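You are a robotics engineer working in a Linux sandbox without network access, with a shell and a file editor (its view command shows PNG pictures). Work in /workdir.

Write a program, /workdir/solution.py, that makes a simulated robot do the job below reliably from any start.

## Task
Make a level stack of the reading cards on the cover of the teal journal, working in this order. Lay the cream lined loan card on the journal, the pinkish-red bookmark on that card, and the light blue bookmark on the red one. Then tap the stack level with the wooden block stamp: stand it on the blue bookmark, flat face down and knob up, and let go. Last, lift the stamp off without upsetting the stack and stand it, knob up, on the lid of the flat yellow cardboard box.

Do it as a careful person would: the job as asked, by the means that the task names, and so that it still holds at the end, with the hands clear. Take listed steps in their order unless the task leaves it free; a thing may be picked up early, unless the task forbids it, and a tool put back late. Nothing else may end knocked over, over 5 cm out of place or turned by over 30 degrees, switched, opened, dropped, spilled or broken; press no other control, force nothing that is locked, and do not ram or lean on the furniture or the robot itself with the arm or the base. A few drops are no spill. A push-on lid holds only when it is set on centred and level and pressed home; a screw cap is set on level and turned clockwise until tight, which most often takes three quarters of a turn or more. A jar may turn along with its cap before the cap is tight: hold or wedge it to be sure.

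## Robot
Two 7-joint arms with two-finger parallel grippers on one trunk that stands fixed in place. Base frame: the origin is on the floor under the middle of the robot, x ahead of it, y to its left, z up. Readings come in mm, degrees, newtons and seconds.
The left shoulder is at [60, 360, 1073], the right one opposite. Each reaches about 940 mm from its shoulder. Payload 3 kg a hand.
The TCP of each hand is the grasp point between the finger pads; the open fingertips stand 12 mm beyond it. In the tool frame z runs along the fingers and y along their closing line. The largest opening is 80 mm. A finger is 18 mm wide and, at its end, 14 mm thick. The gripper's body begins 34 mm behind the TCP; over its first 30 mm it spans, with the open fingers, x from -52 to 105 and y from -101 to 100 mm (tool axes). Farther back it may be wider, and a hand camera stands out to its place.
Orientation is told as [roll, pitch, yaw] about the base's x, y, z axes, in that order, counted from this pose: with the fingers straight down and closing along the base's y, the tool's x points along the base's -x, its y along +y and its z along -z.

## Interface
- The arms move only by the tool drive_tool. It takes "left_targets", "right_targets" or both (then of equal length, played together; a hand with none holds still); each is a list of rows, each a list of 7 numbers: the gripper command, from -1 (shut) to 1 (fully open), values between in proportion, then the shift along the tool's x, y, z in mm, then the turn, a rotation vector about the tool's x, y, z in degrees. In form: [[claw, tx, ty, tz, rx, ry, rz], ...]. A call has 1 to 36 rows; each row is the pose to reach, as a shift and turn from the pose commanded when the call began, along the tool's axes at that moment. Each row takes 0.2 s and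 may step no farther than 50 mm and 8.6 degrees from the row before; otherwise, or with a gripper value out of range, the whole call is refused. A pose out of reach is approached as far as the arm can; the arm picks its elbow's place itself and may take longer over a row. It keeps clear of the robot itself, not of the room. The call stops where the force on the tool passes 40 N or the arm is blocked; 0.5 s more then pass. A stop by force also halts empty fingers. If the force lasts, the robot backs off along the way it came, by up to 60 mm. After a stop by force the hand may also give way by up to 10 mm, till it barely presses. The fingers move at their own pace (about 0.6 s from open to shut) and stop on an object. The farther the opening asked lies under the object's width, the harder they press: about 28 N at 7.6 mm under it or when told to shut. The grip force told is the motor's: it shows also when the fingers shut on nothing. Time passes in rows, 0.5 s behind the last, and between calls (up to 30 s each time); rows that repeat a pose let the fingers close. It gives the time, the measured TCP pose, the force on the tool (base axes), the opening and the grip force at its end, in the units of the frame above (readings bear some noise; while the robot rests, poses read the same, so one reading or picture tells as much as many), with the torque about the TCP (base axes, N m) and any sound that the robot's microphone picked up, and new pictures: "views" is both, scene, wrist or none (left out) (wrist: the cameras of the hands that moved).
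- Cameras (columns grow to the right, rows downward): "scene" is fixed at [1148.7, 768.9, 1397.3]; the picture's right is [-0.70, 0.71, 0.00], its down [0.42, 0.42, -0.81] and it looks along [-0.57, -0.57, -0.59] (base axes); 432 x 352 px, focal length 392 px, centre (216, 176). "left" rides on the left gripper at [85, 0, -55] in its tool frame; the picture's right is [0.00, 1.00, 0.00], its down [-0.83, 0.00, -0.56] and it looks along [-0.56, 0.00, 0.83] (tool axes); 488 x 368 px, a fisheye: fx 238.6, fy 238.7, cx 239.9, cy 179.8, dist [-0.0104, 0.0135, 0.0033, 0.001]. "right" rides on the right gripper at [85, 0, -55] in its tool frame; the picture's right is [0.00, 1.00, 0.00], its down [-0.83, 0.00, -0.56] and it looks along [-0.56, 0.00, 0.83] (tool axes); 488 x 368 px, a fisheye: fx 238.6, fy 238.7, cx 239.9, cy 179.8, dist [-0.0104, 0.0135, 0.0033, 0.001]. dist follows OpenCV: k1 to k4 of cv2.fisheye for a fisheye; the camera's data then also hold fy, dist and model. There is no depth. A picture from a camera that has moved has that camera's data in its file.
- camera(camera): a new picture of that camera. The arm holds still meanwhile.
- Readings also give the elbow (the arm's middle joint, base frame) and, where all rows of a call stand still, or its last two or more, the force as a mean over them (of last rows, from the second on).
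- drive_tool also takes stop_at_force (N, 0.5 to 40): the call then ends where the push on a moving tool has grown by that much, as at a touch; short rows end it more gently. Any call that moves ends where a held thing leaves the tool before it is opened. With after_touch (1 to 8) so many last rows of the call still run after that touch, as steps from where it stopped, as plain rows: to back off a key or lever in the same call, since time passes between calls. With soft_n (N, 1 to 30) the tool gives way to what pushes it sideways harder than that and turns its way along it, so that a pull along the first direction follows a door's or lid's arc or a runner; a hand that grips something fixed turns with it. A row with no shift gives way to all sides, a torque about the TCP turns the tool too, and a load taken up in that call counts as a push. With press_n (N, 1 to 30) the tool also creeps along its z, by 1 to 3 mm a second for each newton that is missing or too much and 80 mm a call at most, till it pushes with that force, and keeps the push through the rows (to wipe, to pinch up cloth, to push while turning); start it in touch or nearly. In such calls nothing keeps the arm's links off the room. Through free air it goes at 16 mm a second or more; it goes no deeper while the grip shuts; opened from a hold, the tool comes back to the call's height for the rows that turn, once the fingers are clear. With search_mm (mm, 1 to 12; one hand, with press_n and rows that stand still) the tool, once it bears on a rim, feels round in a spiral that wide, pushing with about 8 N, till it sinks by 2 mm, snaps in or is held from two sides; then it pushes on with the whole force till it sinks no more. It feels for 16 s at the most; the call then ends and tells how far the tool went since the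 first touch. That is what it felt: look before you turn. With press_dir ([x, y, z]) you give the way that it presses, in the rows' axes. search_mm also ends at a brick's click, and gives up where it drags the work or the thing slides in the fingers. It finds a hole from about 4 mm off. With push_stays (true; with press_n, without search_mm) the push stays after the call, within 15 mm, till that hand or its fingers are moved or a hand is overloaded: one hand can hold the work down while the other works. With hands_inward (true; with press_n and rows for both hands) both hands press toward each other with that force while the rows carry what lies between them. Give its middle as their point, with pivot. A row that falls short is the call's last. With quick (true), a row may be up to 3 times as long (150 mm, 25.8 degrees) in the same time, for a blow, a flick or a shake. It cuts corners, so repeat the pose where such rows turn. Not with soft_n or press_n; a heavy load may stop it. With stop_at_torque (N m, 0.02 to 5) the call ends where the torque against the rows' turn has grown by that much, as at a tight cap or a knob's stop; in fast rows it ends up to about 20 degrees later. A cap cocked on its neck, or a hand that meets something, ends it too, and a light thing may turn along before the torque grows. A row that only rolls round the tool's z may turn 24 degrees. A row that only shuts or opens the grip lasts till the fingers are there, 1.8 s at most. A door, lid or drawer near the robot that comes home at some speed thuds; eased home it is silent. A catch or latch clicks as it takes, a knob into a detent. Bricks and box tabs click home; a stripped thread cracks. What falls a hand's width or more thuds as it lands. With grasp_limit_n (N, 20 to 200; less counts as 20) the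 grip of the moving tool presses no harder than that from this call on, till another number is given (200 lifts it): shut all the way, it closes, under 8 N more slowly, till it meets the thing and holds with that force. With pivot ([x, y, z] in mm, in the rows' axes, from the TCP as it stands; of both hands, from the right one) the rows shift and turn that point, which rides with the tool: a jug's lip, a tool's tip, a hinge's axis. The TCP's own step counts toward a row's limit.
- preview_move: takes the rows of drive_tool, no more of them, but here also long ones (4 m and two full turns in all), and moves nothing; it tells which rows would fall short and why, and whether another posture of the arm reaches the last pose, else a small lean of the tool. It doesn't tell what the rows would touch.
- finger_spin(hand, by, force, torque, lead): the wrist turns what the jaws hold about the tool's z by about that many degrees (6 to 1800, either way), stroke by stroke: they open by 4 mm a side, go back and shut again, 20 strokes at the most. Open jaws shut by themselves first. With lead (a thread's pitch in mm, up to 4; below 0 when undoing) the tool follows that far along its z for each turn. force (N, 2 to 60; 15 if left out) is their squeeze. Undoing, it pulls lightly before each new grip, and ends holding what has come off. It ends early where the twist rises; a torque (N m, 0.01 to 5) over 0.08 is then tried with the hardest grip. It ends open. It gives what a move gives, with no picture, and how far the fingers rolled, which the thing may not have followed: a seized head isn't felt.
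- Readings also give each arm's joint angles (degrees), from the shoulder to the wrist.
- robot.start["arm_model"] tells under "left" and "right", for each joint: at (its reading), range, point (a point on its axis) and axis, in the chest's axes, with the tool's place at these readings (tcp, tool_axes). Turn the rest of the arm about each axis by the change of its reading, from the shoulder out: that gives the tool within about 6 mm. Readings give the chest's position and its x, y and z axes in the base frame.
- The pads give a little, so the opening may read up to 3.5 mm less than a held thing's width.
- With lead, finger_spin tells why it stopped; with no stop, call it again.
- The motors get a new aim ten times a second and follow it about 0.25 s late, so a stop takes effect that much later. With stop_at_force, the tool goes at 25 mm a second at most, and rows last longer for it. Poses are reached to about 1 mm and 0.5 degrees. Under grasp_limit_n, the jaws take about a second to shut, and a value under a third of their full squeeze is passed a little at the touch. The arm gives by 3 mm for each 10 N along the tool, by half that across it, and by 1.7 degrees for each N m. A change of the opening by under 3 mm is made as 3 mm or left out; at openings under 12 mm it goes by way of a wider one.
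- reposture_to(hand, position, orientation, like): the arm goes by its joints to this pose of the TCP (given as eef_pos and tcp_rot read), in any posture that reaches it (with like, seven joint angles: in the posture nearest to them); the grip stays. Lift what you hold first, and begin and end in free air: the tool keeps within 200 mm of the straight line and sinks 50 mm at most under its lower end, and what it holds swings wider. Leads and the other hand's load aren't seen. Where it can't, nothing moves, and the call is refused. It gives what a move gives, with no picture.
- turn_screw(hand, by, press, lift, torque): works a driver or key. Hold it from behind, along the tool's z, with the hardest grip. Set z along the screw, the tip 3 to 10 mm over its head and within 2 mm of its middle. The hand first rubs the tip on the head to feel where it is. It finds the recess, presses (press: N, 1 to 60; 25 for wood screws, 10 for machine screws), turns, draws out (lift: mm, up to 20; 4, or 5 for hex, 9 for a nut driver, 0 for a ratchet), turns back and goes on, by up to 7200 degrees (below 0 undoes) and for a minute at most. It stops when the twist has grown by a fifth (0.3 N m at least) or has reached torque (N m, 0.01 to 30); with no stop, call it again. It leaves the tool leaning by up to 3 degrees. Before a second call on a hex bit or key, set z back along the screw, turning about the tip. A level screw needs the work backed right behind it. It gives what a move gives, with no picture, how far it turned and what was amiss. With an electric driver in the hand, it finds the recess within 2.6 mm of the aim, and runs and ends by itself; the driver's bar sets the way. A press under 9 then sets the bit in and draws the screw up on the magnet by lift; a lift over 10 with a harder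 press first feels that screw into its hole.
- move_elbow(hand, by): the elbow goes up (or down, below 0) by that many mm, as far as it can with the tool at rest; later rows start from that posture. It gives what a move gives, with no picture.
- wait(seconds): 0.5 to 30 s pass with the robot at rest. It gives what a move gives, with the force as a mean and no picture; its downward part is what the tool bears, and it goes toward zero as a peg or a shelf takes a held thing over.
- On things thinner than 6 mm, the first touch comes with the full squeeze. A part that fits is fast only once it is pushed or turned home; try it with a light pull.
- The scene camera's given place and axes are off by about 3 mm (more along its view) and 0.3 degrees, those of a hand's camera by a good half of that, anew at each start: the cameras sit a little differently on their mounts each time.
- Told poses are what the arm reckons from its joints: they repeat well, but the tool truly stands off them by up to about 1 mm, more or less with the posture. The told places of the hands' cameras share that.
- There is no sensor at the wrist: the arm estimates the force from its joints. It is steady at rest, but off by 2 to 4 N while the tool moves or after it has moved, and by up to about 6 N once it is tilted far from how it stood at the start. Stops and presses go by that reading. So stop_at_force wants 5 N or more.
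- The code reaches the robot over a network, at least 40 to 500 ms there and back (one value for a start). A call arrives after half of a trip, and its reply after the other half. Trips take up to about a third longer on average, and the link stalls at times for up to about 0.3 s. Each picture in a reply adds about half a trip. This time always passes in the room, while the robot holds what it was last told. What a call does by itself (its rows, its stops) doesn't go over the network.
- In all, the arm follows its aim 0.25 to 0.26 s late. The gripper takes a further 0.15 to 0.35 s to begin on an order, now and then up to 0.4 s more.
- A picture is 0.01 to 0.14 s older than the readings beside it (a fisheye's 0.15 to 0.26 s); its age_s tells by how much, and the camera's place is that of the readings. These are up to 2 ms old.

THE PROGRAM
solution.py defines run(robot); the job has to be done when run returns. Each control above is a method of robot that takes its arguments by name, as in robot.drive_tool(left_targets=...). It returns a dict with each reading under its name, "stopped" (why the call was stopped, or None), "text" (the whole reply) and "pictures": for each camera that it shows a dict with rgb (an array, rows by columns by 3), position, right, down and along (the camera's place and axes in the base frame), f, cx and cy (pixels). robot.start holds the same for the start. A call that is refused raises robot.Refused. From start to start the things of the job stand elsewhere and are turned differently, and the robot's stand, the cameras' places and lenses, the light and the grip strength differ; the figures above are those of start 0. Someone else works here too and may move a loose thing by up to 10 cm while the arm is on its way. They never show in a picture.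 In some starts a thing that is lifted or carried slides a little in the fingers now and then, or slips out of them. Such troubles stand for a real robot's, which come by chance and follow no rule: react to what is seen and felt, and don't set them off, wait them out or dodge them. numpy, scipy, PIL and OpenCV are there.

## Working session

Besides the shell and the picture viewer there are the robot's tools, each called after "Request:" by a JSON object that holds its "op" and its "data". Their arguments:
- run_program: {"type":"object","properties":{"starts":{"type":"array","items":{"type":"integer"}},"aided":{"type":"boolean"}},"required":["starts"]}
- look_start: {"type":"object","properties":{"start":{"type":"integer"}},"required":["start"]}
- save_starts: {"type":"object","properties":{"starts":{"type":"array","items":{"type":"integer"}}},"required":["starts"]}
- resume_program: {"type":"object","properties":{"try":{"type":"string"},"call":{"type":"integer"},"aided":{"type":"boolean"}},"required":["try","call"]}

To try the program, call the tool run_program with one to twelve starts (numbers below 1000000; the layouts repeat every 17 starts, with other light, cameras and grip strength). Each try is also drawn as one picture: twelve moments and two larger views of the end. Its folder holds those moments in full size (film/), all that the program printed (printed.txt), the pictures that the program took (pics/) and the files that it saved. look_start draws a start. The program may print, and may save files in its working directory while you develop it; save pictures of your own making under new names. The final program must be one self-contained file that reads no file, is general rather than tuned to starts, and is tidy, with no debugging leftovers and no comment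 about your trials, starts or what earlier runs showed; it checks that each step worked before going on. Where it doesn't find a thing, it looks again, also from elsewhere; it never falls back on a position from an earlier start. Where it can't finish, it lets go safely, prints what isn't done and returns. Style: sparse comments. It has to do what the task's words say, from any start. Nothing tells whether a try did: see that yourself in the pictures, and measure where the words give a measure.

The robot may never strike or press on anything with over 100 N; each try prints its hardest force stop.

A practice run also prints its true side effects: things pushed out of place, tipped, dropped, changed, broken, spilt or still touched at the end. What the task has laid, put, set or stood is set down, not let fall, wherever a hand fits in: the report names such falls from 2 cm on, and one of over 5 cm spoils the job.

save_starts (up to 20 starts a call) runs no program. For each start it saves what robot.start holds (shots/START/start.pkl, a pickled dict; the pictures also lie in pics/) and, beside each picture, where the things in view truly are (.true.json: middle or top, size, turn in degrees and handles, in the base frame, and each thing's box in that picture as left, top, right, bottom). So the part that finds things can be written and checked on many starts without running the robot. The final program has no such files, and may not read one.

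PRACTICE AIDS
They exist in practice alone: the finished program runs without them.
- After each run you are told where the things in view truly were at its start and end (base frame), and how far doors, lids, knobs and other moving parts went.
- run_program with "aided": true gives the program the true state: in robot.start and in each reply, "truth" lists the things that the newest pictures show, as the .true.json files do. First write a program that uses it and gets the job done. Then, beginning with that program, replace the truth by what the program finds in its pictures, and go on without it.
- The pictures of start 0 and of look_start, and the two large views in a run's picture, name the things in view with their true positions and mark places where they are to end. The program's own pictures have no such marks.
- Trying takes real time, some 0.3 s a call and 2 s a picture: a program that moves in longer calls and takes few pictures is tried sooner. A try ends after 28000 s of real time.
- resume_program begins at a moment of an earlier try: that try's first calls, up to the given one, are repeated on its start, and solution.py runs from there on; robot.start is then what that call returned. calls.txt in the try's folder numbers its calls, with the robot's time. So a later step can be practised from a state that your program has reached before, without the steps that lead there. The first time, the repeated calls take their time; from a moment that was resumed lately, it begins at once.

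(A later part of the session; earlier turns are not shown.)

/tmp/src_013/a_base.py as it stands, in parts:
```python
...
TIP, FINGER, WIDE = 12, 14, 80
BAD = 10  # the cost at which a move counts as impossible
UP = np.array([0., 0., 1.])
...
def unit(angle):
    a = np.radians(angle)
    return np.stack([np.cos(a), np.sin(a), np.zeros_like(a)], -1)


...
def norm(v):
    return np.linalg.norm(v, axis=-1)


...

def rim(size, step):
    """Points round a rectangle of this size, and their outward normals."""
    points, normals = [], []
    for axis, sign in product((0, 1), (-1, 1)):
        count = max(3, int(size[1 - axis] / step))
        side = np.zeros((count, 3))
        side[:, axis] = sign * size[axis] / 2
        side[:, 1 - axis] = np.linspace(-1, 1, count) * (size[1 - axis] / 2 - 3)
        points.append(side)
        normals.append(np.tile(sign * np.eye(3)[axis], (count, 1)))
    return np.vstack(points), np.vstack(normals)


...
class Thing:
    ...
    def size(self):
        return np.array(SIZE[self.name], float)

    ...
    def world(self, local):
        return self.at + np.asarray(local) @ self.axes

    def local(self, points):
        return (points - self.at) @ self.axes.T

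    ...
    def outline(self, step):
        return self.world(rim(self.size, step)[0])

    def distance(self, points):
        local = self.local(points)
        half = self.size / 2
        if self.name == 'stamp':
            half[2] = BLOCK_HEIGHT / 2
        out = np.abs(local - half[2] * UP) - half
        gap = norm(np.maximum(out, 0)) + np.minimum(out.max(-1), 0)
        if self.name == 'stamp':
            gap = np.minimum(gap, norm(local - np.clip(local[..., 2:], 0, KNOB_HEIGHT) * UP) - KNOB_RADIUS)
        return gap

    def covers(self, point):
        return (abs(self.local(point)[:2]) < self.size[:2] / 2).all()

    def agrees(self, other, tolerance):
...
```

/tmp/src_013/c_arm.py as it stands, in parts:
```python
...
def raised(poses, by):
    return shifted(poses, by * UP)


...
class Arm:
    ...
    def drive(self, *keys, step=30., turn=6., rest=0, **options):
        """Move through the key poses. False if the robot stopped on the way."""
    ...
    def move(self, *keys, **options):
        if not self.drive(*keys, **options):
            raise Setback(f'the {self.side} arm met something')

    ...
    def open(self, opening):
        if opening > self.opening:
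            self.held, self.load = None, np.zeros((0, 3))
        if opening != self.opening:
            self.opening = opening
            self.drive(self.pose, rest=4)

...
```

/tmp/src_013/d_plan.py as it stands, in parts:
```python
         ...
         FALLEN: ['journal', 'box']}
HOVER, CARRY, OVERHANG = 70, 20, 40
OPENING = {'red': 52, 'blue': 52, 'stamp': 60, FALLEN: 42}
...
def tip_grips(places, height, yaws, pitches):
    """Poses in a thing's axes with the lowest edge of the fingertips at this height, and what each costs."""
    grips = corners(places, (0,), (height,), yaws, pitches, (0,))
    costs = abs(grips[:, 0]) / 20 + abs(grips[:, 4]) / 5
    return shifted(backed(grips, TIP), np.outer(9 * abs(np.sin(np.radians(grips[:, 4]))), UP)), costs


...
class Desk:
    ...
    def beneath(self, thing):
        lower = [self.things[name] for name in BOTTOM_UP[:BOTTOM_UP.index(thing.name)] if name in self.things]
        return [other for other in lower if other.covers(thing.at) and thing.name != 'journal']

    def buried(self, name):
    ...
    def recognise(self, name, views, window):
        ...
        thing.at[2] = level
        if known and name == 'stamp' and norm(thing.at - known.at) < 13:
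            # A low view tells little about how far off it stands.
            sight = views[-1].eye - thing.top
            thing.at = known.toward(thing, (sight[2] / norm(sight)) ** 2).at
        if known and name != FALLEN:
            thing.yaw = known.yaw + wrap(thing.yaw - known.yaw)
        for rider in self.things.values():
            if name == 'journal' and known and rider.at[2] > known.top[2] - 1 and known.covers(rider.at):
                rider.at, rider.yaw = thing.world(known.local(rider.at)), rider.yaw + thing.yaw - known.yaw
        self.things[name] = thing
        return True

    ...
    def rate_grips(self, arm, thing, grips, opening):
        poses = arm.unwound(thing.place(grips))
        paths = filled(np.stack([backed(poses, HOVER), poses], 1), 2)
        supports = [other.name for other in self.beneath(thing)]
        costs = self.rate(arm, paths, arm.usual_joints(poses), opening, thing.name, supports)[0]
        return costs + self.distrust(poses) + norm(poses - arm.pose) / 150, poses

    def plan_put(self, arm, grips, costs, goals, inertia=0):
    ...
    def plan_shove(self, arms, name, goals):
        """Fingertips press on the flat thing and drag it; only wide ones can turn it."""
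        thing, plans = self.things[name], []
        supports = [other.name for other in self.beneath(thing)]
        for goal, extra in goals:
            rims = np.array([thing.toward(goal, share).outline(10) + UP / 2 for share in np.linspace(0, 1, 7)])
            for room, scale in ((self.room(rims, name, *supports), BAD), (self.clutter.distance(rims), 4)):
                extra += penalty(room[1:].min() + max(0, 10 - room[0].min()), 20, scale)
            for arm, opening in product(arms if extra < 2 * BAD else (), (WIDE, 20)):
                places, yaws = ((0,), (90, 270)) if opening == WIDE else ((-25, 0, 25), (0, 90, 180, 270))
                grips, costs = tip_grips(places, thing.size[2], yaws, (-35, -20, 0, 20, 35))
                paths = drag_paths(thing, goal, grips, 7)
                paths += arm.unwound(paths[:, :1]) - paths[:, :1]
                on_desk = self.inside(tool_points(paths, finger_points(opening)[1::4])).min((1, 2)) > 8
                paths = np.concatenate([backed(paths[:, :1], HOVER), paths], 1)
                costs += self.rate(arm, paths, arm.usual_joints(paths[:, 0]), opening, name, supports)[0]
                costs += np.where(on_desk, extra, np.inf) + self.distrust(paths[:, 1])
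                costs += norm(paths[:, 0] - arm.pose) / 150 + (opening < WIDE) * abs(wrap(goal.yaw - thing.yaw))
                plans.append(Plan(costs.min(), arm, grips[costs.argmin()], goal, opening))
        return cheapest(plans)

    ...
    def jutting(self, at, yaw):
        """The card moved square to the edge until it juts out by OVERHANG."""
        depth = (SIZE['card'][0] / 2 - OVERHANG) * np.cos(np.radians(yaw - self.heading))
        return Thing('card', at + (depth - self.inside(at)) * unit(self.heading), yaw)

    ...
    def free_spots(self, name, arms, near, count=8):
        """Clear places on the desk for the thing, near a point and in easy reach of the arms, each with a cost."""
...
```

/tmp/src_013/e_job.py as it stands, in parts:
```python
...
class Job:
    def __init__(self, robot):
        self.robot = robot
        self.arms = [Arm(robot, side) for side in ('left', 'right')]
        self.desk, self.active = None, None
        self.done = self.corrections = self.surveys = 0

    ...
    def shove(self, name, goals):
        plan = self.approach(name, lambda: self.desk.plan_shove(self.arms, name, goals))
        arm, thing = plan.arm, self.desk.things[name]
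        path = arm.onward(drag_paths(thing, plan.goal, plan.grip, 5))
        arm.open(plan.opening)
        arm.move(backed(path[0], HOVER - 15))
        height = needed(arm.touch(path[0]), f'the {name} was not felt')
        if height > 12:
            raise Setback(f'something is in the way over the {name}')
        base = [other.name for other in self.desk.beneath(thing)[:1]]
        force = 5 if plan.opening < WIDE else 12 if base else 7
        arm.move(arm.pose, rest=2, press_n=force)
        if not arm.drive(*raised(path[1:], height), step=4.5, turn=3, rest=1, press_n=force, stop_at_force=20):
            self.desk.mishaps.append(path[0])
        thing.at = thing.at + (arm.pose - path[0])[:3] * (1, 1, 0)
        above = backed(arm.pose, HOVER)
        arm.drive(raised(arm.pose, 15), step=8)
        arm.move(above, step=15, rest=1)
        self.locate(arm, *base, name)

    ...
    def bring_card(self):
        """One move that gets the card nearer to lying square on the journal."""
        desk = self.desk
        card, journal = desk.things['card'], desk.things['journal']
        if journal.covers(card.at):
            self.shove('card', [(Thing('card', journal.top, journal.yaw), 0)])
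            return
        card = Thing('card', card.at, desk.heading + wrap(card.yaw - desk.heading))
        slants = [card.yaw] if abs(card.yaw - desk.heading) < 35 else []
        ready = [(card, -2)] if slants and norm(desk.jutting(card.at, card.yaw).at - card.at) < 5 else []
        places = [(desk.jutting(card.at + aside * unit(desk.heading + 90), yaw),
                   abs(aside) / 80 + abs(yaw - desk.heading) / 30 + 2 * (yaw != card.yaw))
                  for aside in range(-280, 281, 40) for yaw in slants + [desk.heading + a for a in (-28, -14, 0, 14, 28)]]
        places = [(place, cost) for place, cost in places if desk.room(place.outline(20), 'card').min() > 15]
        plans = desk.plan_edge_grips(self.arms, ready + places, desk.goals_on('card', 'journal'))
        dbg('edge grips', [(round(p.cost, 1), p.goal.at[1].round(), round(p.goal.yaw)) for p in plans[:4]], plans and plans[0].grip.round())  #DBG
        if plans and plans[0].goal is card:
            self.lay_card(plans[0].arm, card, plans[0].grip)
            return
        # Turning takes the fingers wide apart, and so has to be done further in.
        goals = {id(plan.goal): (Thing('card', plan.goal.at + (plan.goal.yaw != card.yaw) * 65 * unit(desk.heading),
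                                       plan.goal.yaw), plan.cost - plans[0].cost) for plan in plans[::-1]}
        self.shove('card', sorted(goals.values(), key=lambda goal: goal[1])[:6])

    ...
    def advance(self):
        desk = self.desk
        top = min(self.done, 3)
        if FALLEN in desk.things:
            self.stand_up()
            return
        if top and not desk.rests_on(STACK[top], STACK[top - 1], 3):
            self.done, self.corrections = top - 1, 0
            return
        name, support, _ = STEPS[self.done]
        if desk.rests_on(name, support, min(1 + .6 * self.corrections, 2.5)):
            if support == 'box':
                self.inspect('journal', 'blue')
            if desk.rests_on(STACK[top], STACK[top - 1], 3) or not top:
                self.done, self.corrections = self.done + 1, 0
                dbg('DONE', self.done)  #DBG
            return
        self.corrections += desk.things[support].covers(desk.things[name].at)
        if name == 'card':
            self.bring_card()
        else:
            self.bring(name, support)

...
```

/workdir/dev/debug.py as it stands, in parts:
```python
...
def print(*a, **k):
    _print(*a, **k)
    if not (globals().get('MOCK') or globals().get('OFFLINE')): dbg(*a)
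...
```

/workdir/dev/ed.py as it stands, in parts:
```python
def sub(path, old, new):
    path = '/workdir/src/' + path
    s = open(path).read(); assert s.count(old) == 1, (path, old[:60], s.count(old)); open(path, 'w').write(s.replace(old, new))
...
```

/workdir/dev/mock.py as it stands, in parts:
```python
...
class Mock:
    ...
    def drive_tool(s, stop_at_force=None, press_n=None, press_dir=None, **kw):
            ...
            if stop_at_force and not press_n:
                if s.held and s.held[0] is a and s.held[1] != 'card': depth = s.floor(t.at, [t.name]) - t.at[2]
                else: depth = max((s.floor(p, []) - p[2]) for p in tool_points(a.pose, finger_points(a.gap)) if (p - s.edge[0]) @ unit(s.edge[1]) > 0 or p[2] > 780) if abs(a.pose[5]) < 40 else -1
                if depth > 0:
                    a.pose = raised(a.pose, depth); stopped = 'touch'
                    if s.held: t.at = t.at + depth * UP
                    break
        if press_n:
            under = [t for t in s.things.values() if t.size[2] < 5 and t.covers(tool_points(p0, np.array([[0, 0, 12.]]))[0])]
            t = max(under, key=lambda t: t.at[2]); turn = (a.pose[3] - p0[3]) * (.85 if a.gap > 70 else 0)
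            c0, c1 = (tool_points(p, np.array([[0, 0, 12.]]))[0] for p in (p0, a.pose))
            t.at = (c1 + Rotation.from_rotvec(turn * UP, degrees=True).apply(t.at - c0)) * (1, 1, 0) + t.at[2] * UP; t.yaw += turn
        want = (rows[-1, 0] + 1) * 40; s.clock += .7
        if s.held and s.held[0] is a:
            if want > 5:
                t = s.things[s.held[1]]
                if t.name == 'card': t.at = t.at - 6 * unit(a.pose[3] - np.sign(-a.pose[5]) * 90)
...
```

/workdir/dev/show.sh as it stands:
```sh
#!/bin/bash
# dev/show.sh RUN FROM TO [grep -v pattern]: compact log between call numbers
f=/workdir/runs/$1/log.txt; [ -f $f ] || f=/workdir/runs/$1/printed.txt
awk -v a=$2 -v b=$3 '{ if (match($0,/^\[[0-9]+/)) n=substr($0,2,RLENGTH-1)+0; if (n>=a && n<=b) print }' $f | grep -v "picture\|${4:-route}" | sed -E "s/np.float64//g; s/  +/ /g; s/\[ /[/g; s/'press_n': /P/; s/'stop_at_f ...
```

View /workdir/dev/o.png

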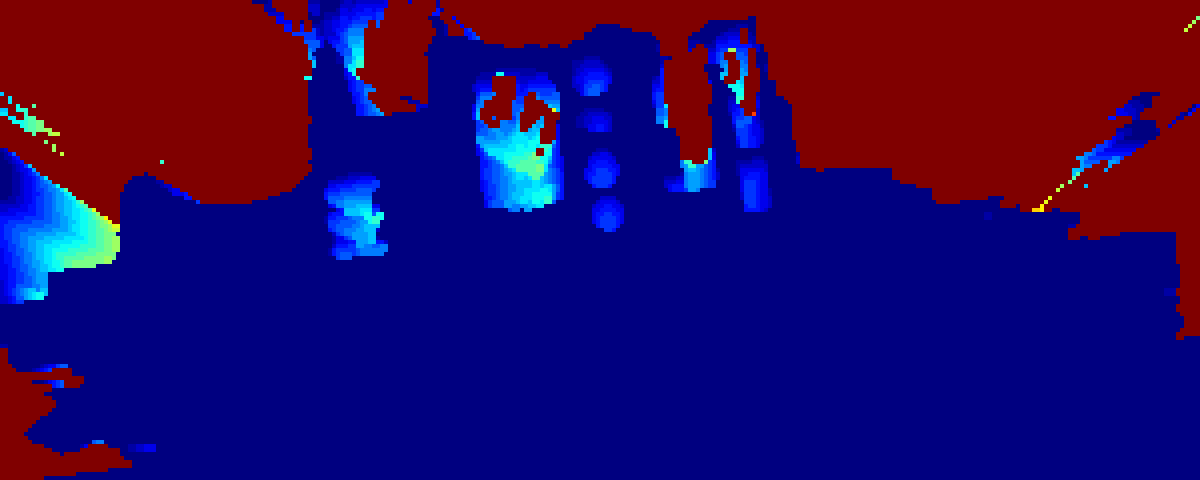

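```bash
cd /workdir && dev/show.sh 013_start45 95 175 'route\|flat [jbc]\|stamp\| 0\.[0-5][0-9]* 0\.[0-4]' | grep -v '\] r \|right rep' | head -70; python3 - <<'E'
from PIL import Image
im=Image.open('/workdir/runs/013_start45/film.png'); print(im.size); im.crop((0,600,1280,1000)).save('/workdir/dev/o.png')
E
```

```text
[99] flat red 0.85 1 [642.4 110 759.6] 154.0
[99] flat red 0.56 0.5 [848.1 -699.4 759.6] 95.4
[99] plan red left 7.3 [0 0 12 0 0 0] 52 [644 246 778] 14
[100] l 20 [538.4 326.8 946.6 -108.8 0.2 0.2] gap 60.2 F [-1 0 -1] q [-2 -1 6 140 0 41 -105] 
[101] l 19 [642.8 110.1 842 -205.8 -0.2 -0.2] gap 60.2 F [-1 1 -1] q [4 34 20 108 -18 40 -171] 
[102] l 5 [642.8 110.2 842 -205.8 -0.2 -0.1] gap 52.2 F [-1 1 -1] q [4 34 20 108 -18 40 -171] 
[103] flat red 0.98 1 [642.2 112.9 759.6] 154.2
[103] flat red 0.86 1 [642.2 112.9 759.6] 154.2
[104] l 1 [642.4 112.4 826.9 -205.7 -0.2 -0.1] gap 52.2 F [0 -1 -1] q [4 36 20 108 -19 39 -171] 
[105] l 10 {S6} [641.7 113.3 777.4 -205.8 0.2 0.2] gap 52.2 F [0 -1 1] q [5 42 18 106 -21 35 -170] 
[106] l 8 {S5} [642 113 772.1 -205.8 0.2 0.1] gap 52.1 F [0 1 0] q [6 43 18 106 -21 35 -169] T6
[107] l 1 [642 113 772.1 -205.8 0.2 0.2] gap 52.1 F [0 1 0] q [6 43 18 106 -21 35 -169] 
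[108] l 5 [642.1 113.1 772.1 -205.8 0.2 0.1] gap 34.9 F [0 1 0] q [6 43 18 106 -21 35 -169] 
[109] l 4 [641.8 113.6 797.4 -205.8 0.2 0.1] gap 34.9 F [0 0 -2] q [4 40 19 107 -20 37 -170] 
[110] l 11 [644.2 201.3 810.1 -180 0.1 0.3] gap 24.9 F [1 0 -2] q [0 34 15 114 -14 34 -155] stopped in row 7 (left hand): the held thing left the tool; the commanded pose
[110] Setback: the red slipped from the fingers
[111] l 5 [644.2 201.6 810.3 -179.9 0.1 0.2] gap 59.8 F [0 0 -1] q [0 34 15 114 -15 34 -155] 
[112] l 6 [643.7 202 859.7 -180 0.1 0.2] gap 59.8 F [1 0 -2] q [-2 28 17 115 -12 39 -157] 
[113] l 6 [643.6 201.4 910.4 -179.9 0.1 0.2] gap 59.8 F [0 0 -2] q [-3 22 19 115 -10 44 -158] 
[114] l 17 [525.1 397.9 990 -83.8 -0.1 0 ] gap 59.8 F [2 0 -1] q [-12 -8 7 140 1 47 -89] 
[115] l 16 [420.2 571.4 1059 -0.3 0.2 -0.2] gap 59.8 F [1 0 0] q [-31 -22 0 143 0 58 -31] 
[116] l 8 [450.8 289.6 1110.4 0 -0 0.1] gap 59.8 F [0 0 -1] q [-16 -31 23 141 12 68 -1] 
[118] l 6 [620.7 230.2 1068.8 0.1 -0.1 -0 ] gap 59.8 F [0 0 0] q [-17 6 31 113 -3 62 16] 
[120] l 6 [619 430.1 1070.1 0.1 -0.1 -0.1] gap 59.8 F [1 0 0] q [-27 3 20 115 -1 62 -6] 
[122] l 6 [570.8 630.1 1070.4 0.1 0 -0.1] gap 59.8 F [0 0 -1] q [-37 5 9 112 -1 63 -27] 
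[124] l 4 [420.5 571.2 1059.2 -0.4 0.1 -0 ] gap 59.8 F [0 0 0] q [-42 -22 10 143 5 58 -35] 
[134] flat red 0.62 0.61 [643.9 172.5 759.6] -0.8
[134] flat red 0.93 0.95 [651.4 169.9 759.6] 0.1
[134] flat red 0.58 0.7 [973.9 455.2 759.6] 3.4
[134] flat red 0.54 0.55 [906.2 -649.6 759.6] -3.0
[134] flat red 0.91 1 [644 172.8 759.6] -0.7
[134] flat red 0.48 0.58 [909.6 470.1 759.6] 95.0
[134] flat red 0.8 0.75 [644.6 163 759.6] -1.5
[134] flat red 0.54 0.59 [903.7 563.8 759.6] 93.4
[134] flat red 0.48 0.63 [1013.7 279 759.6] 96.4
[134] flat red 0.52 0.71 [812.1 25.5 759.6] 89.7
[134] flat red 0.63 0.68 [855.7 -691.8 759.6] 95.8
[134] flat red 0.62 0.61 [848 -700 759.6] 96.1
[134] flat red 0.6 0.52 [970.1 -692.3 759.6] 94.7
[134] flat red 0.6 0.46 [846.2 -688.1 759.6] 95.6
[134] flat red 0.59 0.57 [894.6 -644.6 759.6] 3.2
[134] flat red 0.56 0.51 [993.2 321.5 759.6] 59.3
[134] plan red left 23.6 [0 7 18 90 -35 0] 20 [661 35 760] 179
[135] l 21 [644.1 125.9 833.7 -90.4 -35 0.2] gap 59.8 F [1 -1 -1] q [7 46 29 91 -52 77 -33] 
[136] l 5 [644.5 126.1 833.6 -90.4 -35 0.2] gap 19.7 F [1 -1 -1] q [7 46 29 91 -52 77 -33] 
[137] flat red 0.88 0.79 [643.3 176 759.6] 178.8
[137] flat red 0.77 0.81 [643.4 176.1 759.6] -1.3
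[137] Setback: there is no way to handle the red
[138] l 5 [644.5 126.1 833.6 -90.4 -35 0.2] gap 59.8 F [1 -1 -1] q [7 46 29 91 -52 77 -33] 
[139] l 6 [644.3 96.6 874.7 -90.4 -35 0.2] gap 59.8 F [1 -1 -2] q [10 45 30 87 -49 82 -34] 
[140] l 6 [644.8 97.6 924.5 -90.4 -35 0.2] gap 59.8 F [0 -1 -2] q [8 41 33 86 -48 86 -37] 
[141] l 21 [421.9 570.3 1062.3 -0.4 0 0.1] gap 59.8 F [1 0 -2] q [-40 -22 9 143 4 59 -34] 
[142] l 10 [521.6 199.9 1089 0.2 -0.4 0 ] gap 59.8 F [0 0 0] q [-25 -14 42 128 11 64 11] 
[144] l 6 [690.2 140.5 1050.5 -0.2 0.2 0.1] gap 59.8 F [0 0 0] q [-15 27 41 91 -19 68 30] 
[146] l 6 [688.6 339.8 1050.4 0.2 -0 0 ] gap 59.8 F [0 -1 -1] q [-33 19 39 102 -13 64 10] 
[148] l 6 [640.2 540.3 1049.6 0.1 -0 0 ] gap 59.8 F [1 0 -1] q [-50 14 35 107 -9 62 -11] 
[150] l 5 [420.1 570.5 1058.8 0.2 0.3 -0.1] gap 59.8 F [1 -1 0] q [-56 -24 24 144 12 59 -40] 
[150] left reposture [420.3 570.3 1059.9 0.2 -0 0 ] [-30 -22 -0 143 -0 59 -30] like [-30 -22 0 143 -0 59 -30] None
[160] flat red 0.72 0.62 [642 174 759.6] 178.1
[160] flat red 0.6 0.62 [642.1 174 759.6] -1.8
[160] flat red 0.56 0.53 [846.2 -700.3 759.6] 94.6
[160] flat red 0.53 0.52 [893.2 -645.5 759.6] 3.2
[160] flat red 1.03 0.99 [648.9 173.2 759.6] 178.9
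[160] flat red 0.91 0.99 [648.9 173.2 759.6] -1.1
[160] flat red 0.57 0.56 [908.4 -646 759.6] 0.6
[160] flat red 0.53 0.57 [854.4 5.1 759.6] 24.7
[160] flat red 0.95 0.94 [639.7 175.3 759.6] 178.3
[160] flat red 0.83 0.95 [640.6 175.1 759.6] -1.5
[160] flat red 0.51 0.69 [572 178.5 759.6] -2.9
[160] flat red 0.93 0.79 [640.3 169.9 759.6] 181.9
(1280, 1000)
```

```bash
cd /workdir && for r in runs/012_* runs/013_*; do grep -B2 'slipped' $r/log.txt | grep -v '^--' | grep -v 'route\|Setback' | sed -E "s|^|${r#runs/} |; s/  +/ /g; s/q \[.*\]//" | cut -c1-230; done
```

```text
012_start38 [133 288s] l 12 [674.5 -27.7 805.7 -75. 14.7 -0.2] gap 0.0 F [ 0 0 -1]  stopped in row 10 (left hand): the held thing left the tool; the commanded pose is now the measured one
012_start38 [166 350s] l 17 [645.2 182.4 813. -91.5 0.3 0.4] gap 25.0 F [ 1 0 -1]  stopped in row 16 (left hand): the held thing left the tool; the commanded pose is now the measured one
012_start42 [106 238s] l 15 [656.8 182.7 811.2 3.9 -0.1 -0.2] gap 0.0 F [ 0 -1 0]  stopped in row 15 (left hand): the held thing left the tool; the commanded pose is now the measured one
012_start43 [146 312s] in hand -0.2 2.3 -0.0 was [ 0. 0. 12. 0. 0. 0.]
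012_start43 [147 314s] r 1 [689.2 -30.3 809.9 65.2 0.1 0.1] gap 0.0 F [-1 0 2]  stopped in row 1 (right hand): the held thing left the tool; the commanded pose is now the measured one
012_start43 [180 378s] l 12 [719.9 173.1 853.3 28.5 0.4 0.3] gap 0.0 F [-1 -1 1]  stopped in row 9 (left hand): the held thing left the tool; the commanded pose is now the measured one
012_start43 [228 478s] r 14 [ 655.2 -259.2 865.9 -37.2 0.1 0.2] gap 0.0 F [-1 1 1]  stopped in row 14 (right hand): the held thing left the tool; the commanded pose is now the measured one
013_start45 [110 241s] l 11 [ 644.2 201.3 810.1 -180. 0.1 0.3] gap 24.9 F [ 1 0 -2]  stopped in row 7 (left hand): the held thing left the tool; the commanded pose is now the measured one
013_start46 [131 291s] r 17 [740.7 -73.9 800. 97.3 -0. 0. ] gap 0.0 F [ 1 1 -1]  stopped in row 4 (right hand): the held thing left the tool; the commanded pose is now the measured one
013_start51 [121 236s] l 14 [ 613. -136.7 803.4 -60.6 15. -0.1] gap 0.0 F [1 0 1]  stopped in row 7 (left hand): the held thing left the tool; the commanded pose is now the measured one
013_start52 [100 217s] l 17 [ 591.5 -105. 801.9 -56.8 0.1 -0.2] gap 4.0 F [1 0 0]  stopped in row 6 (left hand): the held thing left the tool; the commanded pose is now the measured one
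013_start52 [135 286s] r 13 [592.6 -79.5 812.5 121.8 0.3 0.3] gap 0.0 F [0 0 0]  stopped in row 4 (right hand): the held thing left the tool; the commanded pose is now the measured one
013_start52 [170 359s] l 17 [ 593.2 -18. 804.4 -145.6 -0.2 0. ] gap 34.8 F [1 0 0]  
013_start52 [171 361s] l 16 [594. 42.4 810.4 -87.6 0.3 -0.1] gap 0.0 F [ 0 -1 0]  stopped in row 11 (left hand): the held thing left the tool; the commanded pose is now the measured one
```

```bash
cd /workdir && for r in runs/013_*; do grep -B2 -E 'passed|exceed|over 40|blocked|overload' $r/log.txt | grep -v '^--' | sed -E "s|^|${r#runs/013_start} |; s/  +/ /g; s/'press_n': /P/; s/'stop_at_force': /S/" | cut -c1-220; done | head -50; cat runs/013_*/log.txt | grep -o 'hand): .*' | sed -E 's/[0-9.]+/N/g' | cut -c1-70 | sort | uniq -c
```

```text
43 [41 88s] l 8 {S5} [650.4 391.4 773.8 -87.2 0.1 0.1] gap 79.6 F [0 0 0] q [-18 37 14 116 -17 29 -79] stopped in row 7 (left hand): the force on the tool changed by as much as was asked; the commanded pose now li
43 [42 90s] l 3 {P7} [650.5 391.4 773.6 -87.2 -0. 0.1] gap 79.8 F [-1 1 8] q [-18 37 14 116 -17 29 -79] 
43 [43 91s] l 13 {P7, S20} [650.9 391.7 773.8 -87.4 0.1 0. ] gap 79.6 F [ 0 -1 0] q [-18 37 14 116 -17 29 -79] stopped in row 2 (left hand): the force on the tool passed its limit at 40 N (the readings are from after the
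46 [29 62s] l 10 {S6} [708.3 427.9 778.7 19.9 0.1 -0. ] gap 79.6 F [ 1 -1 0] q [ -6 42 0 102 0 35 14] 
46 [30 64s] l 8 {S5} [708.3 427.4 773.7 19.9 0.1 -0. ] gap 79.6 F [0 1 0] q [ -6 43 0 102 0 35 14] stopped in row 6 (left hand): the force on the tool changed by as much as was asked; the commanded pose now li
46 [31 66s] l 3 {P7} [708.2 427.2 773.7 19.9 0.1 -0. ] gap 79.6 F [-1 0 2] q [ -6 43 0 102 0 35 14] stopped in row 3 (left hand): the force on the tool passed its limit at 40 N (the readings are from after the 
47 [100 192s] l 9 {S5} [526.8 614.2 773.5 97. -0. 0. ] gap 79.8 F [0 1 2] q [ -6 32 -20 128 26 24 50] stopped in row 7 (left hand): the force on the tool changed by as much as was asked; the commanded pose now li
47 [101 193s] l 3 {P7} [526.7 613.9 773.4 97. -0. 0. ] gap 79.8 F [1 1 7] q [ -6 32 -20 128 26 24 50] 
47 [102 194s] l 5 {P7, S20} [526.8 613.9 773.5 97. -0. 0. ] gap 79.8 F [1 2 6] q [ -6 32 -20 128 26 24 50] stopped in row 3 (left hand): the force on the tool passed its limit at 40 N (the readings are from after the 
47 [510 840s] l 3 {P7} [526.9 611.3 773.4 -82.5 -0. 0. ] gap 79.8 F [-1 0 8] q [ -32 29 3 130 -5 21 -107] 
47 [511 842s] l 5 {P7, S20} [526.3 610.8 773.3 -83.3 -0.1 -0. ] gap 79.8 F [1 2 9] q [ -32 29 4 130 -5 21 -108] 
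47 [512 843s] l 2 [526.5 610.4 773.4 -83.4 -0.1 0. ] gap 79.8 F [0 1 3] q [ -32 29 4 130 -5 21 -108] stopped in row 1 (left hand): the force on the tool passed its limit at 52 N (the readings are from after the 
47 [592 969s] l 8 {S5} [526.6 612. 773.4 -82.2 -0. 0.1] gap 79.6 F [0 1 2] q [ -35 29 6 130 -8 21 -105] stopped in row 6 (left hand): the force on the tool changed by as much as was asked; the commanded pose now li
47 [593 970s] l 3 {P7} [526.7 612.1 773.3 -82.2 -0.1 0. ] gap 79.8 F [-1 3 8] q [ -35 30 6 129 -8 21 -105] 
47 [594 972s] l 5 {P7, S20} [526.7 611.7 773.4 -83.1 -0.1 0. ] gap 79.6 F [0 1 1] q [ -36 29 6 130 -8 21 -105] stopped in row 5 (left hand): the force on the tool passed its limit at 43 N (the readings are from after the
50 [70 153s] l 9 {S5} [653.7 244.8 790.8 -24.5 0.1 -0.1] gap 80.1 F [0 0 1] q [ 2 35 8 114 -9 31 -8] stopped in row 6 (left hand): the force on the tool changed by as much as was asked; the commanded pose now li
50 [71 154s] l 3 {P12} [654. 245. 790.6 -24.5 0.3 0. ] gap 79.8 F [-3 0 12] q [ 2 35 8 114 -9 31 -8] 
50 [72 156s] l 17 {P12, S20} [655. 243.8 790.6 -30.6 -0.1 0. ] gap 80.1 F [-2 2 4] q [ 2 36 9 114 -10 32 -13] stopped in row 5 (left hand): the force on the tool passed its limit at 63 N (the readings are from after the 
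50 [79 164s] l 8 {S5} [653. 244.5 791. -27.8 0. -0.2] gap 80.1 F [ 0 -1 1] q [ 2 35 9 114 -10 31 -10] stopped in row 5 (left hand): the force on the tool changed by as much as was asked; the commanded pose now li
50 [80 166s] l 3 {P12} [653.6 244.4 790.6 -28. 0.3 0. ] gap 79.8 F [-4 -1 12] q [ 2 35 9 114 -10 31 -11] 
50 [81 169s] l 13 {P12, S20} [655.5 242.2 790.8 -58.3 -0.2 0. ] gap 80.1 F [-2 1 1] q [ -4 36 14 113 -16 32 -36] stopped in row 13 (left hand): the force on the tool passed its limit at 40 N (the readings are from after 
51 [40 80s] l 9 {S5} [689.7 459.2 773.8 58.8 -0.2 0. ] gap 80.1 F [0 1 1] q [ 5 42 -14 105 17 35 39] stopped in row 6 (left hand): the force on the tool changed by as much as was asked; the commanded pose now li
51 [41 81s] l 3 {P7} [690. 459.2 773.6 58.8 0.1 -0. ] gap 79.7 F [1 0 6] q [ 5 42 -14 105 17 34 39] 
51 [42 82s] l 21 {P7, S20} [689.9 459.4 773.8 58.9 0.3 -0.1] gap 80.1 F [-1 1 2] q [ 5 42 -14 105 17 34 40] stopped in row 2 (left hand): the force on the tool passed its limit at 54 N (the readings are from after the 
    189 hand): the force on the tool changed by as much as was asked; the comm
      8 hand): the force on the tool passed its limit at N N (the readings are
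      6 hand): the held thing left the tool; the commanded pose is now the mea
```

```bash
cd /workdir && cat dev/drags.py | head -30; python3 dev/drags.py '013_start[345][0-689]' | cut -c1-200
```

```text
import re,glob,sys,numpy as np
for f in sorted(sum((glob.glob(f'/workdir/runs/{p}/{n}.txt') for p in sys.argv[1:] for n in ('printed','log')),[])):
    prev=None
    for l in open(f):
        m=re.match(r"\[(\d+) \d+s\] ([lr]) (\d+) (\{.*?\})? ?\[(.*?)\] gap ([\d.]+) F \[(.*?)\] q \[(.*?)\] ?(.*)",l)
        if not m: continue
        p=np.array(m[5].split(),float)
        if m[4] and 'press' in m[4] and int(m[3])>3:
            d=p-prev; n=int(m[3])
            print(f.split('/')[-2][-7:],m[1],m[4][-3:-1],'gap',round(float(m[6])),'rows',n,'from',prev[:4].round(1),'d',d[:4].round(1),'F',m[7],'F0',F0,re.findall(r'at (\d+) N',m[9]))
        prev,F0=p,m[7]
start39 32 20 gap 80 rows 21 from [582.8 426.  772.9  43.5] d [12.4 81.   0.3 25.9] F -1 -2  5 F0 0 2 8 []
start39 43 20 gap 20 rows 17 from [675.6 458.1 773.3  64.5] d [-64.9  21.    0.3  -0.6] F -1 -1  5 F0 -2  1  5 []
start39 44 20 gap 20 rows 16 from [610.7 479.1 773.6  63.9] d [-59.2  18.5  -0.2   0.1] F 0 0 5 F0 -1 -1  5 []
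start39 54 20 gap 20 rows 9 from [573.8 492.  773.5  64.1] d [-19.8  -0.8  -0.1   0. ] F 2 0 6 F0 0 0 5 []
start39 63 20 gap 20 rows 5 from [558.  490.7 773.3  64.1] d [-4.5 -0.2  0.  -0.5] F -1 -1  5 F0 -1  0  4 []
start41 33 20 gap 80 rows 15 from [598.5 364.1 776.3 124.7] d [ 20.7   1.1  -0.5 -41.9] F 0 1 8 F0  1 -1  6 []
start41 34 20 gap 80 rows 14 from [619.2 365.2 775.8  82.8] d [ 16.8  -3.6   0.4 -36.8] F 1 3 8 F0 0 1 8 []
start41 45 20 gap 19 rows 17 from [626.  357.1 773.3  -1.9] d [-20.9  69.8  -0.1  -0.7] F  1 -2  5 F0 -2  0  6 []
start41 46 20 gap 19 rows 16 from [605.1 426.9 773.2  -2.6] d [-20.   67.3   0.    0. ] F  2 -3  3 F0  1 -2  5 []
start41 47 20 gap 19 rows 16 from [585.1 494.2 773.2  -2.6] d [-18.1  62.4   0.1  -0.5] F  1 -1  7 F0  2 -3  3 []
start41 57 20 gap 20 rows 5 from [575.3 529.5 773.4  -3.2] d [-7.2 -1.5 -0.1 -0.5] F 2 3 5 F0 0 0 6 []
start43 32 20 gap 79 rows 19 from [710.4 398.5 773.6 -39.7] d [-33.1   1.3   0.  -52.8] F  1 -2  6 F0 -2 -1  8 []
start43 33 20 gap 80 rows 18 from [677.3 399.8 773.6 -92.5] d [-31.2   3.3  -0.4 -47.6] F  1 -1  6 F0  1 -2  6 []
start43 43 20 gap 80 rows 13 from [650.5 391.4 773.6 -87.2] d [ 0.4  0.3  0.2 -0.2] F  0 -1  0 F0 -1  1  8 ['40']
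start43 54 20 gap 80 rows 13 from [652.1 389.4 773.6  92.7] d [ -3.8  40.7  -0.2 -26. ] F  0 -3  7 F0 -2 -2  6 []
start43 65 20 gap 20 rows 17 from [674.1 418.8 773.5  72.4] d [-68.    2.6   0.   -0.5] F  0 -1  6 F0 -1 -2  5 []
start43 74 20 gap 20 rows 5 from [620.8 419.8 773.5  71.7] d [-13.6   0.9   0.    0. ] F -2 -1  6 F0  0 -2  2 []
start44 32 20 gap 79 rows 15 from [721.5 379.1 772.4  -1.9] d [-42.   49.5   0.2  29.2] F  3 -3  9 F0 -1  0  6 []
start44 33 20 gap 79 rows 15 from [679.5 428.6 772.6  27.3] d [-44.5  51.5   0.2  30.7] F  3 -2  8 F0  3 -3  9 []
start44 34 20 gap 79 rows 15 from [635.  480.1 772.8  58. ] d [-39.5  47.7   0.   27.5] F  3 -2  6 F0  3 -2  8 []
start44 45 20 gap 20 rows 20 from [547.6 520.8 772.8  52.8] d [71.  14.8  0.1 21.4] F -1 -1  4 F0  0 -1  5 []
start44 55 20 gap 20 rows 13 from [604.1 531.1 772.9  68.5] d [-50.8  -4.5   0.   -0.1] F  2 -2  5 F0  0 -2  5 []
start44 64 20 gap 20 rows 5 from [558.2 526.3 772.9  67.8] d [-3.8  0.2  0.   0.1] F 3 0 4 F0 -2 -1  6 []
start45 32 20 gap 80 rows 21 from [565.9 505.  772.9  14.4] d [  9.7 -81.7  -0.2 -57.1] F 0 3 7 F0 -2 -1  7 []
start45 33 20 gap 80 rows 20 from [575.6 423.3 772.7 -42.7] d [  6.  -77.1   0.  -51.6] F 0 3 8 F0 0 3 7 []
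start45 44 20 gap 20 rows 18 from [611.6 370.3 772.9 -71. ] d [-71.3  -3.8  -0.1   0. ] F  4 -1  5 F0 -1  1  5 []
start46 61 20 gap 80 rows 19 from [ 706.5  425.2  773.7 -160.4] d [-29.4 -58.2  -0.1  53.2] F 1 2 6 F0  1 -1  7 []
start46 62 20 gap 80 rows 18 from [ 677.1  367.   773.6 -107.2] d [-28.4 -56.6   0.   47.2] F 1 3 7 F0 1 2 6 []
start46 73 20 gap 20 rows 21 from [645.8 325.2 773.6   4.2] d [-63.  -37.    0.1   0.1] F 2 1 6 F0 -2  1  7 []
start46 82 20 gap 20 rows 5 from [590.9 293.8 773.7   4.2] d [-7.1 -0.2  0.1  0. ] F 0 2 3 F0 -2  0  5 []
start48 32 20 gap 80 rows 19 from [762.6 466.5 773.7  12.6] d [-81.1  18.4   0.1  34.5] F  4 -1  4 F0 -4 -1 12 []
start48 33 20 gap 80 rows 18 from [681.5 484.9 773.8  47.1] d [-76.3  16.6  -0.2  31.1] F  4 -3  6 F0  4 -1  4 []
start48 44 20 gap 20 rows 21 from [637.7 497.3 773.7  65.8] d [-74.6  -2.7  -0.2   0.9] F 3 0 6 F0  0 -1  5 []
start48 53 20 gap 20 rows 5 from [570.2 493.8 773.5  66.4] d [-7.3  0.3 -0.2  0. ] F  1 -1  6 F0 -1  0  6 []
start48 80 20 gap 80 rows 17 from [657.3 280.1 791.  -14.3] d [ -3.4  -4.1  -0.1 -39. ] F  2  0 12 F0 -2  0 13 []
start49 32 20 gap 79 rows 15 from [655.6 464.9 773.7 -14.8] d [-34.2 -47.3  -0.3 -36.9] F 2 2 9 F0 -3  1  8 []
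start49 33 20 gap 79 rows 14 from [621.4 417.6 773.4 -51.7] d [-34.1 -43.6  -0.1 -32.1] F 1 0 8 F0 2 2 9 []
start49 44 20 gap 20 rows 21 from [ 605.1  373.5  773.4 -159.1] d [-79.8  -9.5   0.    0.3] F  2 -1  4 F0 -4  1  7 []
start50 32 20 gap 79 rows 21 from [710.3 403.  773.2 -67.5] d [-36.1   3.6  -0.1 -54.9] F  0 -2  8 F0 -4 -1  7 []
start50 44 20 gap 20 rows 21 from [679.8 415.2 773.3 -13.5] d [-65.2  45.1  -0.2   0.5] F -1 -1  4 F0 -2  0  5 []
start50 72 20 gap 80 rows 17 from [654.  245.  790.6 -24.5] d [ 1.  -1.2  0.  -6.1] F -2  2  4 F0 -3  0 12 ['63']
start50 81 20 gap 80 rows 13 from [653.6 244.4 790.6 -28. ] d [  1.9  -2.2   0.2 -30.3] F -2  1  1 F0 -4 -1 12 ['40']
start51 32 20 gap 80 rows 21 from [586.  507.  773.4  27.5] d [21.2  0.8 -0.4 51.9] F -2  1  7 F0 -1  3  6 []
start51 42 20 gap 80 rows 21 from [690.  459.2 773.6  58.8] d [-0.1  0.2  0.2  0.1] F -1  1  2 F0 1 0 6 ['54']
start51 53 20 gap 80 rows 21 from [ 688.6  460.7  773.6 -121.4] d [-78.9  31.3  -0.2  14.7] F 4 0 8 F0 -2  0  8 []
start51 64 20 gap 20 rows 17 from [ 637.2  482.8  773.4 -108. ] d [-68.6  -6.7   0.2  -0.6] F 3 1 4 F0 -2  0  6 []
start51 73 20 gap 20 rows 5 from [ 576.7  475.4  773.5 -108.8] d [-7.8 -0.2  0.1  0. ] F 2 0 6 F0 1 1 5 []
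start52 32 20 gap 80 rows 22 from [728.2 491.4 771.5  31.3] d [-86.    9.4   0.1  52.7] F 3 1 7 F0 -2 -1  6 []
start52 43 20 gap 19 rows 13 from [646.7 428.8 772.7  67.7] d [-51.4   2.4   0.1   0. ] F 2 0 5 F0 -2 -1  6 []
start52 52 20 gap 19 rows 5 from [600.7 430.7 772.7  67.2] d [-4.9 -0.1 -0.3  0.5] F 2 1 6 F0 0 0 5 []
```

```bash
cd /workdir && grep -H 'passed its limit' runs/0*/log.txt runs/0*/printed.txt | sed -E "s|runs/||; s/  +/ /g; s/'press_n': /P/; s/'stop_at_force': /S/; s/q \[[^]]*\]//; s/\(left hand\): the force on the tool passed its limit//" | cut -c1-150; python3 dev/drags.py '0*' | awk '{g=($5>50)?"wide":"narrow"; n[g]+=$7; c[g]++} END{for(k in n) print k, c[k], n[k]}'
```

```text
010_start28/log.txt:[15 86s] l 6 {P12, S18} [565.5 505.6 773.4 14.6 0.1 0. ] gap 79.8 F [0 0 2]  stopped in row 1  at 49 N (the readings are from afte
010_start28/log.txt:[16 87s] l 13 {P12} [566.1 506. 773.1 14.9 0.1 0. ] gap 79.8 F [-1 -1 3]  stopped in row 3  at 62 N (the readings are from after t
010_start28/log.txt:[124 233s] l 1 [561.1 506.1 773.3 3.2 -0.2 0. ] gap 79.8 F [0 0 2]  stopped in row 1  at 47 N (the readings are from after the 
010_start28/log.txt:[158 283s] l 1 [567.2 510. 773.4 3. -0.1 0. ] gap 79.8 F [-1 0 1]  stopped in row 1  at 40 N (the readings are from after the 
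012_start42/log.txt:[44 95s] l 7 [610.9 323.9 773.4 -67.1 0.1 -0. ] gap 79.6 F [-1 0 2]  stopped in row 2  at 40 N (the readings are from after the 
012_start43/log.txt:[44 99s] l 15 {P6, S20} [621.4 450.4 773.5 -6.5 0.1 0. ] gap 19.8 F [0 0 0]  stopped in row 15  at 40 N (the readings are from aft
012_start49/log.txt:[43 83s] l 21 {P6, S20} [ 600. 380.2 773.4 -161.4 0.2 0. ] gap 20.2 F [ 1 1 -3]  stopped in row 2  at 40 N (the readings are from 
013_start43/log.txt:[43 91s] l 13 {P7, S20} [650.9 391.7 773.8 -87.4 0.1 0. ] gap 79.6 F [ 0 -1 0]  stopped in row 2  at 40 N (the readings are from a
013_start46/log.txt:[31 66s] l 3 {P7} [708.2 427.2 773.7 19.9 0.1 -0. ] gap 79.6 F [-1 0 2]  stopped in row 3  at 40 N (the readings are from after th
013_start47/log.txt:[102 194s] l 5 {P7, S20} [526.8 613.9 773.5 97. -0. 0. ] gap 79.8 F [1 2 6]  stopped in row 3  at 40 N (the readings are from afte
013_start47/log.txt:[512 843s] l 2 [526.5 610.4 773.4 -83.4 -0.1 0. ] gap 79.8 F [0 1 3]  stopped in row 1  at 52 N (the readings are from after the 
013_start47/log.txt:[594 972s] l 5 {P7, S20} [526.7 611.7 773.4 -83.1 -0.1 0. ] gap 79.6 F [0 1 1]  stopped in row 5  at 43 N (the readings are from a
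013_start50/log.txt:[72 156s] l 17 {P12, S20} [655. 243.8 790.6 -30.6 -0.1 0. ] gap 80.1 F [-2 2 4]  stopped in row 5  at 63 N (the readings are from 
013_start50/log.txt:[81 169s] l 13 {P12, S20} [655.5 242.2 790.8 -58.3 -0.2 0. ] gap 80.1 F [-2 1 1]  stopped in row 13  at 40 N (the readings are fro
013_start51/log.txt:[42 82s] l 21 {P7, S20} [689.9 459.4 773.8 58.9 0.3 -0.1] gap 80.1 F [-1 1 2]  stopped in row 2  at 54 N (the readings are from af
002_start0/printed.txt:slide [593.6 506.8 773. ] [ 0.1 0. 94.8] F [ 0. -2.9 0.3] gap 60.0 0.1  stopped in row 2  at 40 N (the readings are from after 
008_start28/printed.txt:[32 71s] l 17 {P12} [566.3 505.8 773.4 14.2 0.2 0. ] gap 79.8 F [0 0 1]  stopped in row 2  at 57 N (the readings are from afte
008_start28/printed.txt:[71 146s] l 15 {P12} [ 577. 576.2 773.4 -116.2 -0.3 0. ] gap 79.8 F [-2 0 2]  stopped in row 2  at 74 N (the readings are from
008_start28/printed.txt:[120 231s] l 21 {P12} [577.6 576.6 773.3 63.6 0.1 0. ] gap 79.8 F [1 0 0]  stopped in row 2  at 56 N (the readings are from af
008_start30/printed.txt:[32 72s] l 15 {P12} [528.8 473.6 773. 54.2 -0.1 0.1] gap 80.1 F [ 0 1 -2]  stopped in row 2  at 69 N (the readings are from af
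narrow 104 972
wide 141 1655
```

```bash
cd /workdir && cat > /tmp/e.py <<'E'
import sys; sys.path.insert(0,'dev')
from ed import *
sub('a_base.py', """    def covers(self, point):
        return (abs(self.local(point)[:2]) < self.size[:2] / 2).all()
""", """    def margin(self, points):
        \"\"\"How far outside its outline the points are, seen from above.\"\"\"
        return beyond(self.local(points)[..., :2], self.size[:2] / 2)

    def bears(self, other):
        return self.margin(other.at) < -self.size[2] / 3
""")
sub('a_base.py', """        out = np.abs(local - half[2] * UP) - half
        gap = norm(np.maximum(out, 0)) + np.minimum(out.max(-1), 0)
""", """        gap = beyond(local - half[2] * UP, half)
""")
sub('a_base.py', """def rim(size, step):""", """def beyond(points, half):
    \"\"\"The distance from a box round the origin, below zero inside it.\"\"\"
    out = abs(points) - half
    return norm(np.maximum(out, 0)) + np.minimum(out.max(-1), 0)


def rim(size, step):""")
sub('d_plan.py', "OVERHANG = 70, 20, 40", "OVERHANG = 70, 20, 42")
sub('d_plan.py', """other.covers(thing.at) and thing.name != 'journal']
""", """other.bears(thing) and thing.name != 'journal']

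    def props(self, thing):
        \"\"\"The things on whose rim this one leans.\"\"\"
        return [other for other in (self.things['journal'], self.things['box'])
                if other.margin(thing.outline(6)).min() < -2 and not other.bears(thing)]
""")
sub('d_plan.py', "known.covers(rider.at)", "known.bears(rider)")
sub('d_plan.py', """            for room, scale in ((self.room(rims, name, *supports), BAD), (self.clutter.distance(rims), 4)):
""", """            for room, scale in [(other.margin(rims), BAD) for other in others] + [(self.clutter.distance(rims), 4)]:
""")
sub('d_plan.py', """        supports = [other.name for other in self.beneath(thing)]
        for goal, extra in goals:
            rims""", """        supports = [other.name for other in self.beneath(thing)]
        others = [other for other in self.things.values() if other.name not in (name, *supports)]
        for goal, extra in goals:
            rims""")
sub('d_plan.py', """                places, yaws = ((0,), (90, 270)) if opening == WIDE else ((-25, 0, 25), (0, 90, 180, 270))
                grips, costs = tip_grips(places, thing.size[2], yaws, (-35, -20, 0, 20, 35))
""", """                places, yaws = ((0,), (90, 270)) if opening == WIDE else (range(-50, 51, 25), range(0, 360, 90))
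                grips, costs = tip_grips(places, thing.size[2], yaws, (-35, -20, 0, 20, 35))
                for prop in self.props(thing):
                    room = prop.margin(thing.world(grips[:, :3]))
                    costs += (room.max() - room) / 8
""")
sub('e_job.py', """        force = 5 if plan.opening < WIDE else 12 if base else 7
        arm.move(arm.pose, rest=2, press_n=force)
        if not arm.drive(*raised(path[1:], height), step=4.5, turn=3, rest=1, press_n=force, stop_at_force=20):
""", """        force = 5 if plan.opening < WIDE else 7
        if not (arm.drive(arm.pose, rest=2, press_n=force)
                and arm.drive(*raised(path[1:], height), step=4.5, turn=3, rest=1, press_n=force, stop_at_force=20)):
""")
sub('e_job.py', """        if journal.covers(card.at):""", """        if journal.bears(card):""")
sub('e_job.py', """norm(desk.jutting(card.at, card.yaw).at - card.at) < 5 else []
        places = [(desk.jutting(card.at + aside * unit(desk.heading + 90), yaw),
                   abs(aside) / 80 + abs(yaw - desk.heading) / 30 + 2 * (yaw != card.yaw))
                  for aside in range(-280, 281, 40) for yaw in slants + [desk.heading + a for a in (-28, -14, 0, 14, 28)]]
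""", """norm(desk.jutting(card.at, card.yaw).at - card.at) < 7 else []
        slants += [yaw for yaw in desk.heading + np.arange(-28, 29, 14) if abs(yaw - card.yaw) > 7]
        places = [(desk.jutting(card.at + aside * unit(desk.heading + 90), yaw),
                   abs(aside) / 80 + abs(yaw - desk.heading) / 30 + (1 + self.moves) * (yaw != card.yaw))
                  for aside in range(-280, 281, 40) for yaw in slants]
""")
sub('e_job.py', "ready = [(card, -2)] if", "ready = [(card, -1 - self.moves / 2)] if")
sub('e_job.py', "self.done = self.corrections = self.surveys = 0", "self.done = self.moves = self.corrections = self.surveys = 0")
sub('e_job.py', "self.done, self.corrections = top - 1, 0", "self.done, self.moves, self.corrections = top - 1, 0, 0")
sub('e_job.py', "self.done, self.corrections = self.done + 1, 0", "self.done, self.moves, self.corrections = self.done + 1, 0, 0")
sub('e_job.py', """        self.corrections += desk.things[support].covers(desk.things[name].at)
        if name == 'card':
""", """        thing = desk.things[name]
        self.moves += 1
        self.corrections += desk.things[support].bears(thing)
        if name != 'stamp' and desk.props(thing):
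            self.shove(name, [goal for goal in desk.free_spots(name, [], thing.at, 40) if goal[0].yaw == thing.yaw])
        elif name == 'card':
""")
E
python3 /tmp/e.py; grep -n 'covers(' src/*.py; sed -i 's/t.covers(\(p\))/t.margin(p) < 0/; s/t.covers(tool_points(p0, np.array(\[\[0, 0, 12.\]\]))\[0\])/t.margin(tool_points(p0, np.array([[0, 0, 12.]]))[0]) < 0/' dev/mock.py; grep -n covers dev/mock.py; dev/all.sh | cut -c1-150
```

```text
0 calls 135 pics 28 sim 228s cpu 9s margin 13 | caL1 caL1 reL2 blL9 stL6 stL6 | ['lay [0.] [675. 191. 777.] -47']
1 calls 141 pics 28 sim 252s cpu 10s margin 14 | caL1 caL1 reL2 blL2 stL4 stR9 | ['lay [0.] [598.  61. 777.] -66']
2 calls 137 pics 28 sim 235s cpu 9s margin 22 | caL1 caL1 reR2 blR2 stR3 stR5 | ['lay [1.9] [583.  37. 777.] -77']
3 calls 129 pics 26 sim 229s cpu 8s margin 19 | caL2 reL2 blL5 stL5 stR6 | ['lay [0.] [680. -45. 777.] -98']
4 calls 142 pics 28 sim 261s cpu 10s margin 17 | caL1 caL1 reL18 blL7 stL2 stR9 | ['lay [0.] [645. 171. 777.] -93']
5 calls 138 pics 28 sim 244s cpu 10s margin 17 | caL1 caL1 reL2 blL3 stL3 stR10 | ['lay [0.] [577. 188. 777.] -85']
6 calls 141 pics 28 sim 254s cpu 10s margin 16 | caL1 caL1 reL3 blL3 stL9 stR10 | ['lay [0.] [784.  87. 777.] 2']
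7 calls 140 pics 28 sim 250s cpu 9s margin 18 | caL8 caL2 reL2 blL6 stL3 stR9 | ['lay [0.] [632. 193. 777.] -98']
8 calls 143 pics 28 sim 269s cpu 9s margin 20 | caL1 caL1 reL2 blL7 stL2 stR9 | ['lay [0.1] [661. 181. 777.] 3']
9 calls 146 pics 28 sim 267s cpu 10s margin 22 | caL1 caL2 reL4 blR8 stL8 stR6 | ['lay [0.] [692. -29. 777.] -116']
10 calls 146 pics 28 sim 264s cpu 9s margin 17 | caL1 caL1 reL2 blR9 stL8 stR8 | ['lay [0.] [615. 171. 777.] -121']
11 calls 139 pics 28 sim 258s cpu 10s margin 20 | caL1 caL1 reL2 blL3 stL1 stL7 | ['lay [0.4] [645. 248. 777.] 17']
12 calls 138 pics 28 sim 246s cpu 10s margin 16 | caL1 caL1 reR3 blR4 stL8 stL6 | ['lay [0.3] [694. 105. 777.] -16']
13 calls 167 pics 32 sim 304s cpu 17s margin 5 | caL1 caL6 caL3 caL2 reL2 blL8 stL1 stL4 | ['lay [0.] [615. 195. 777.] -81']
14 calls 146 pics 30 sim 245s cpu 9s margin 17 | caL1 caL1 caL0 reL4 blL15 stL3 stL4 | ['lay [3.] [651. 280. 777.] -103']
15 calls 146 pics 28 sim 283s cpu 10s margin 18 | caL1 caL0 reL2 blL7 stL2 stR10 | ['lay [0.4] [648. 195. 777.] 0']
16 calls 146 pics 30 sim 254s cpu 9s margin 19 | caL2 caL1 caL0 reL3 blL3 stL11 stL7 | ['lay [3.] [652. 242. 777.] -113']
```

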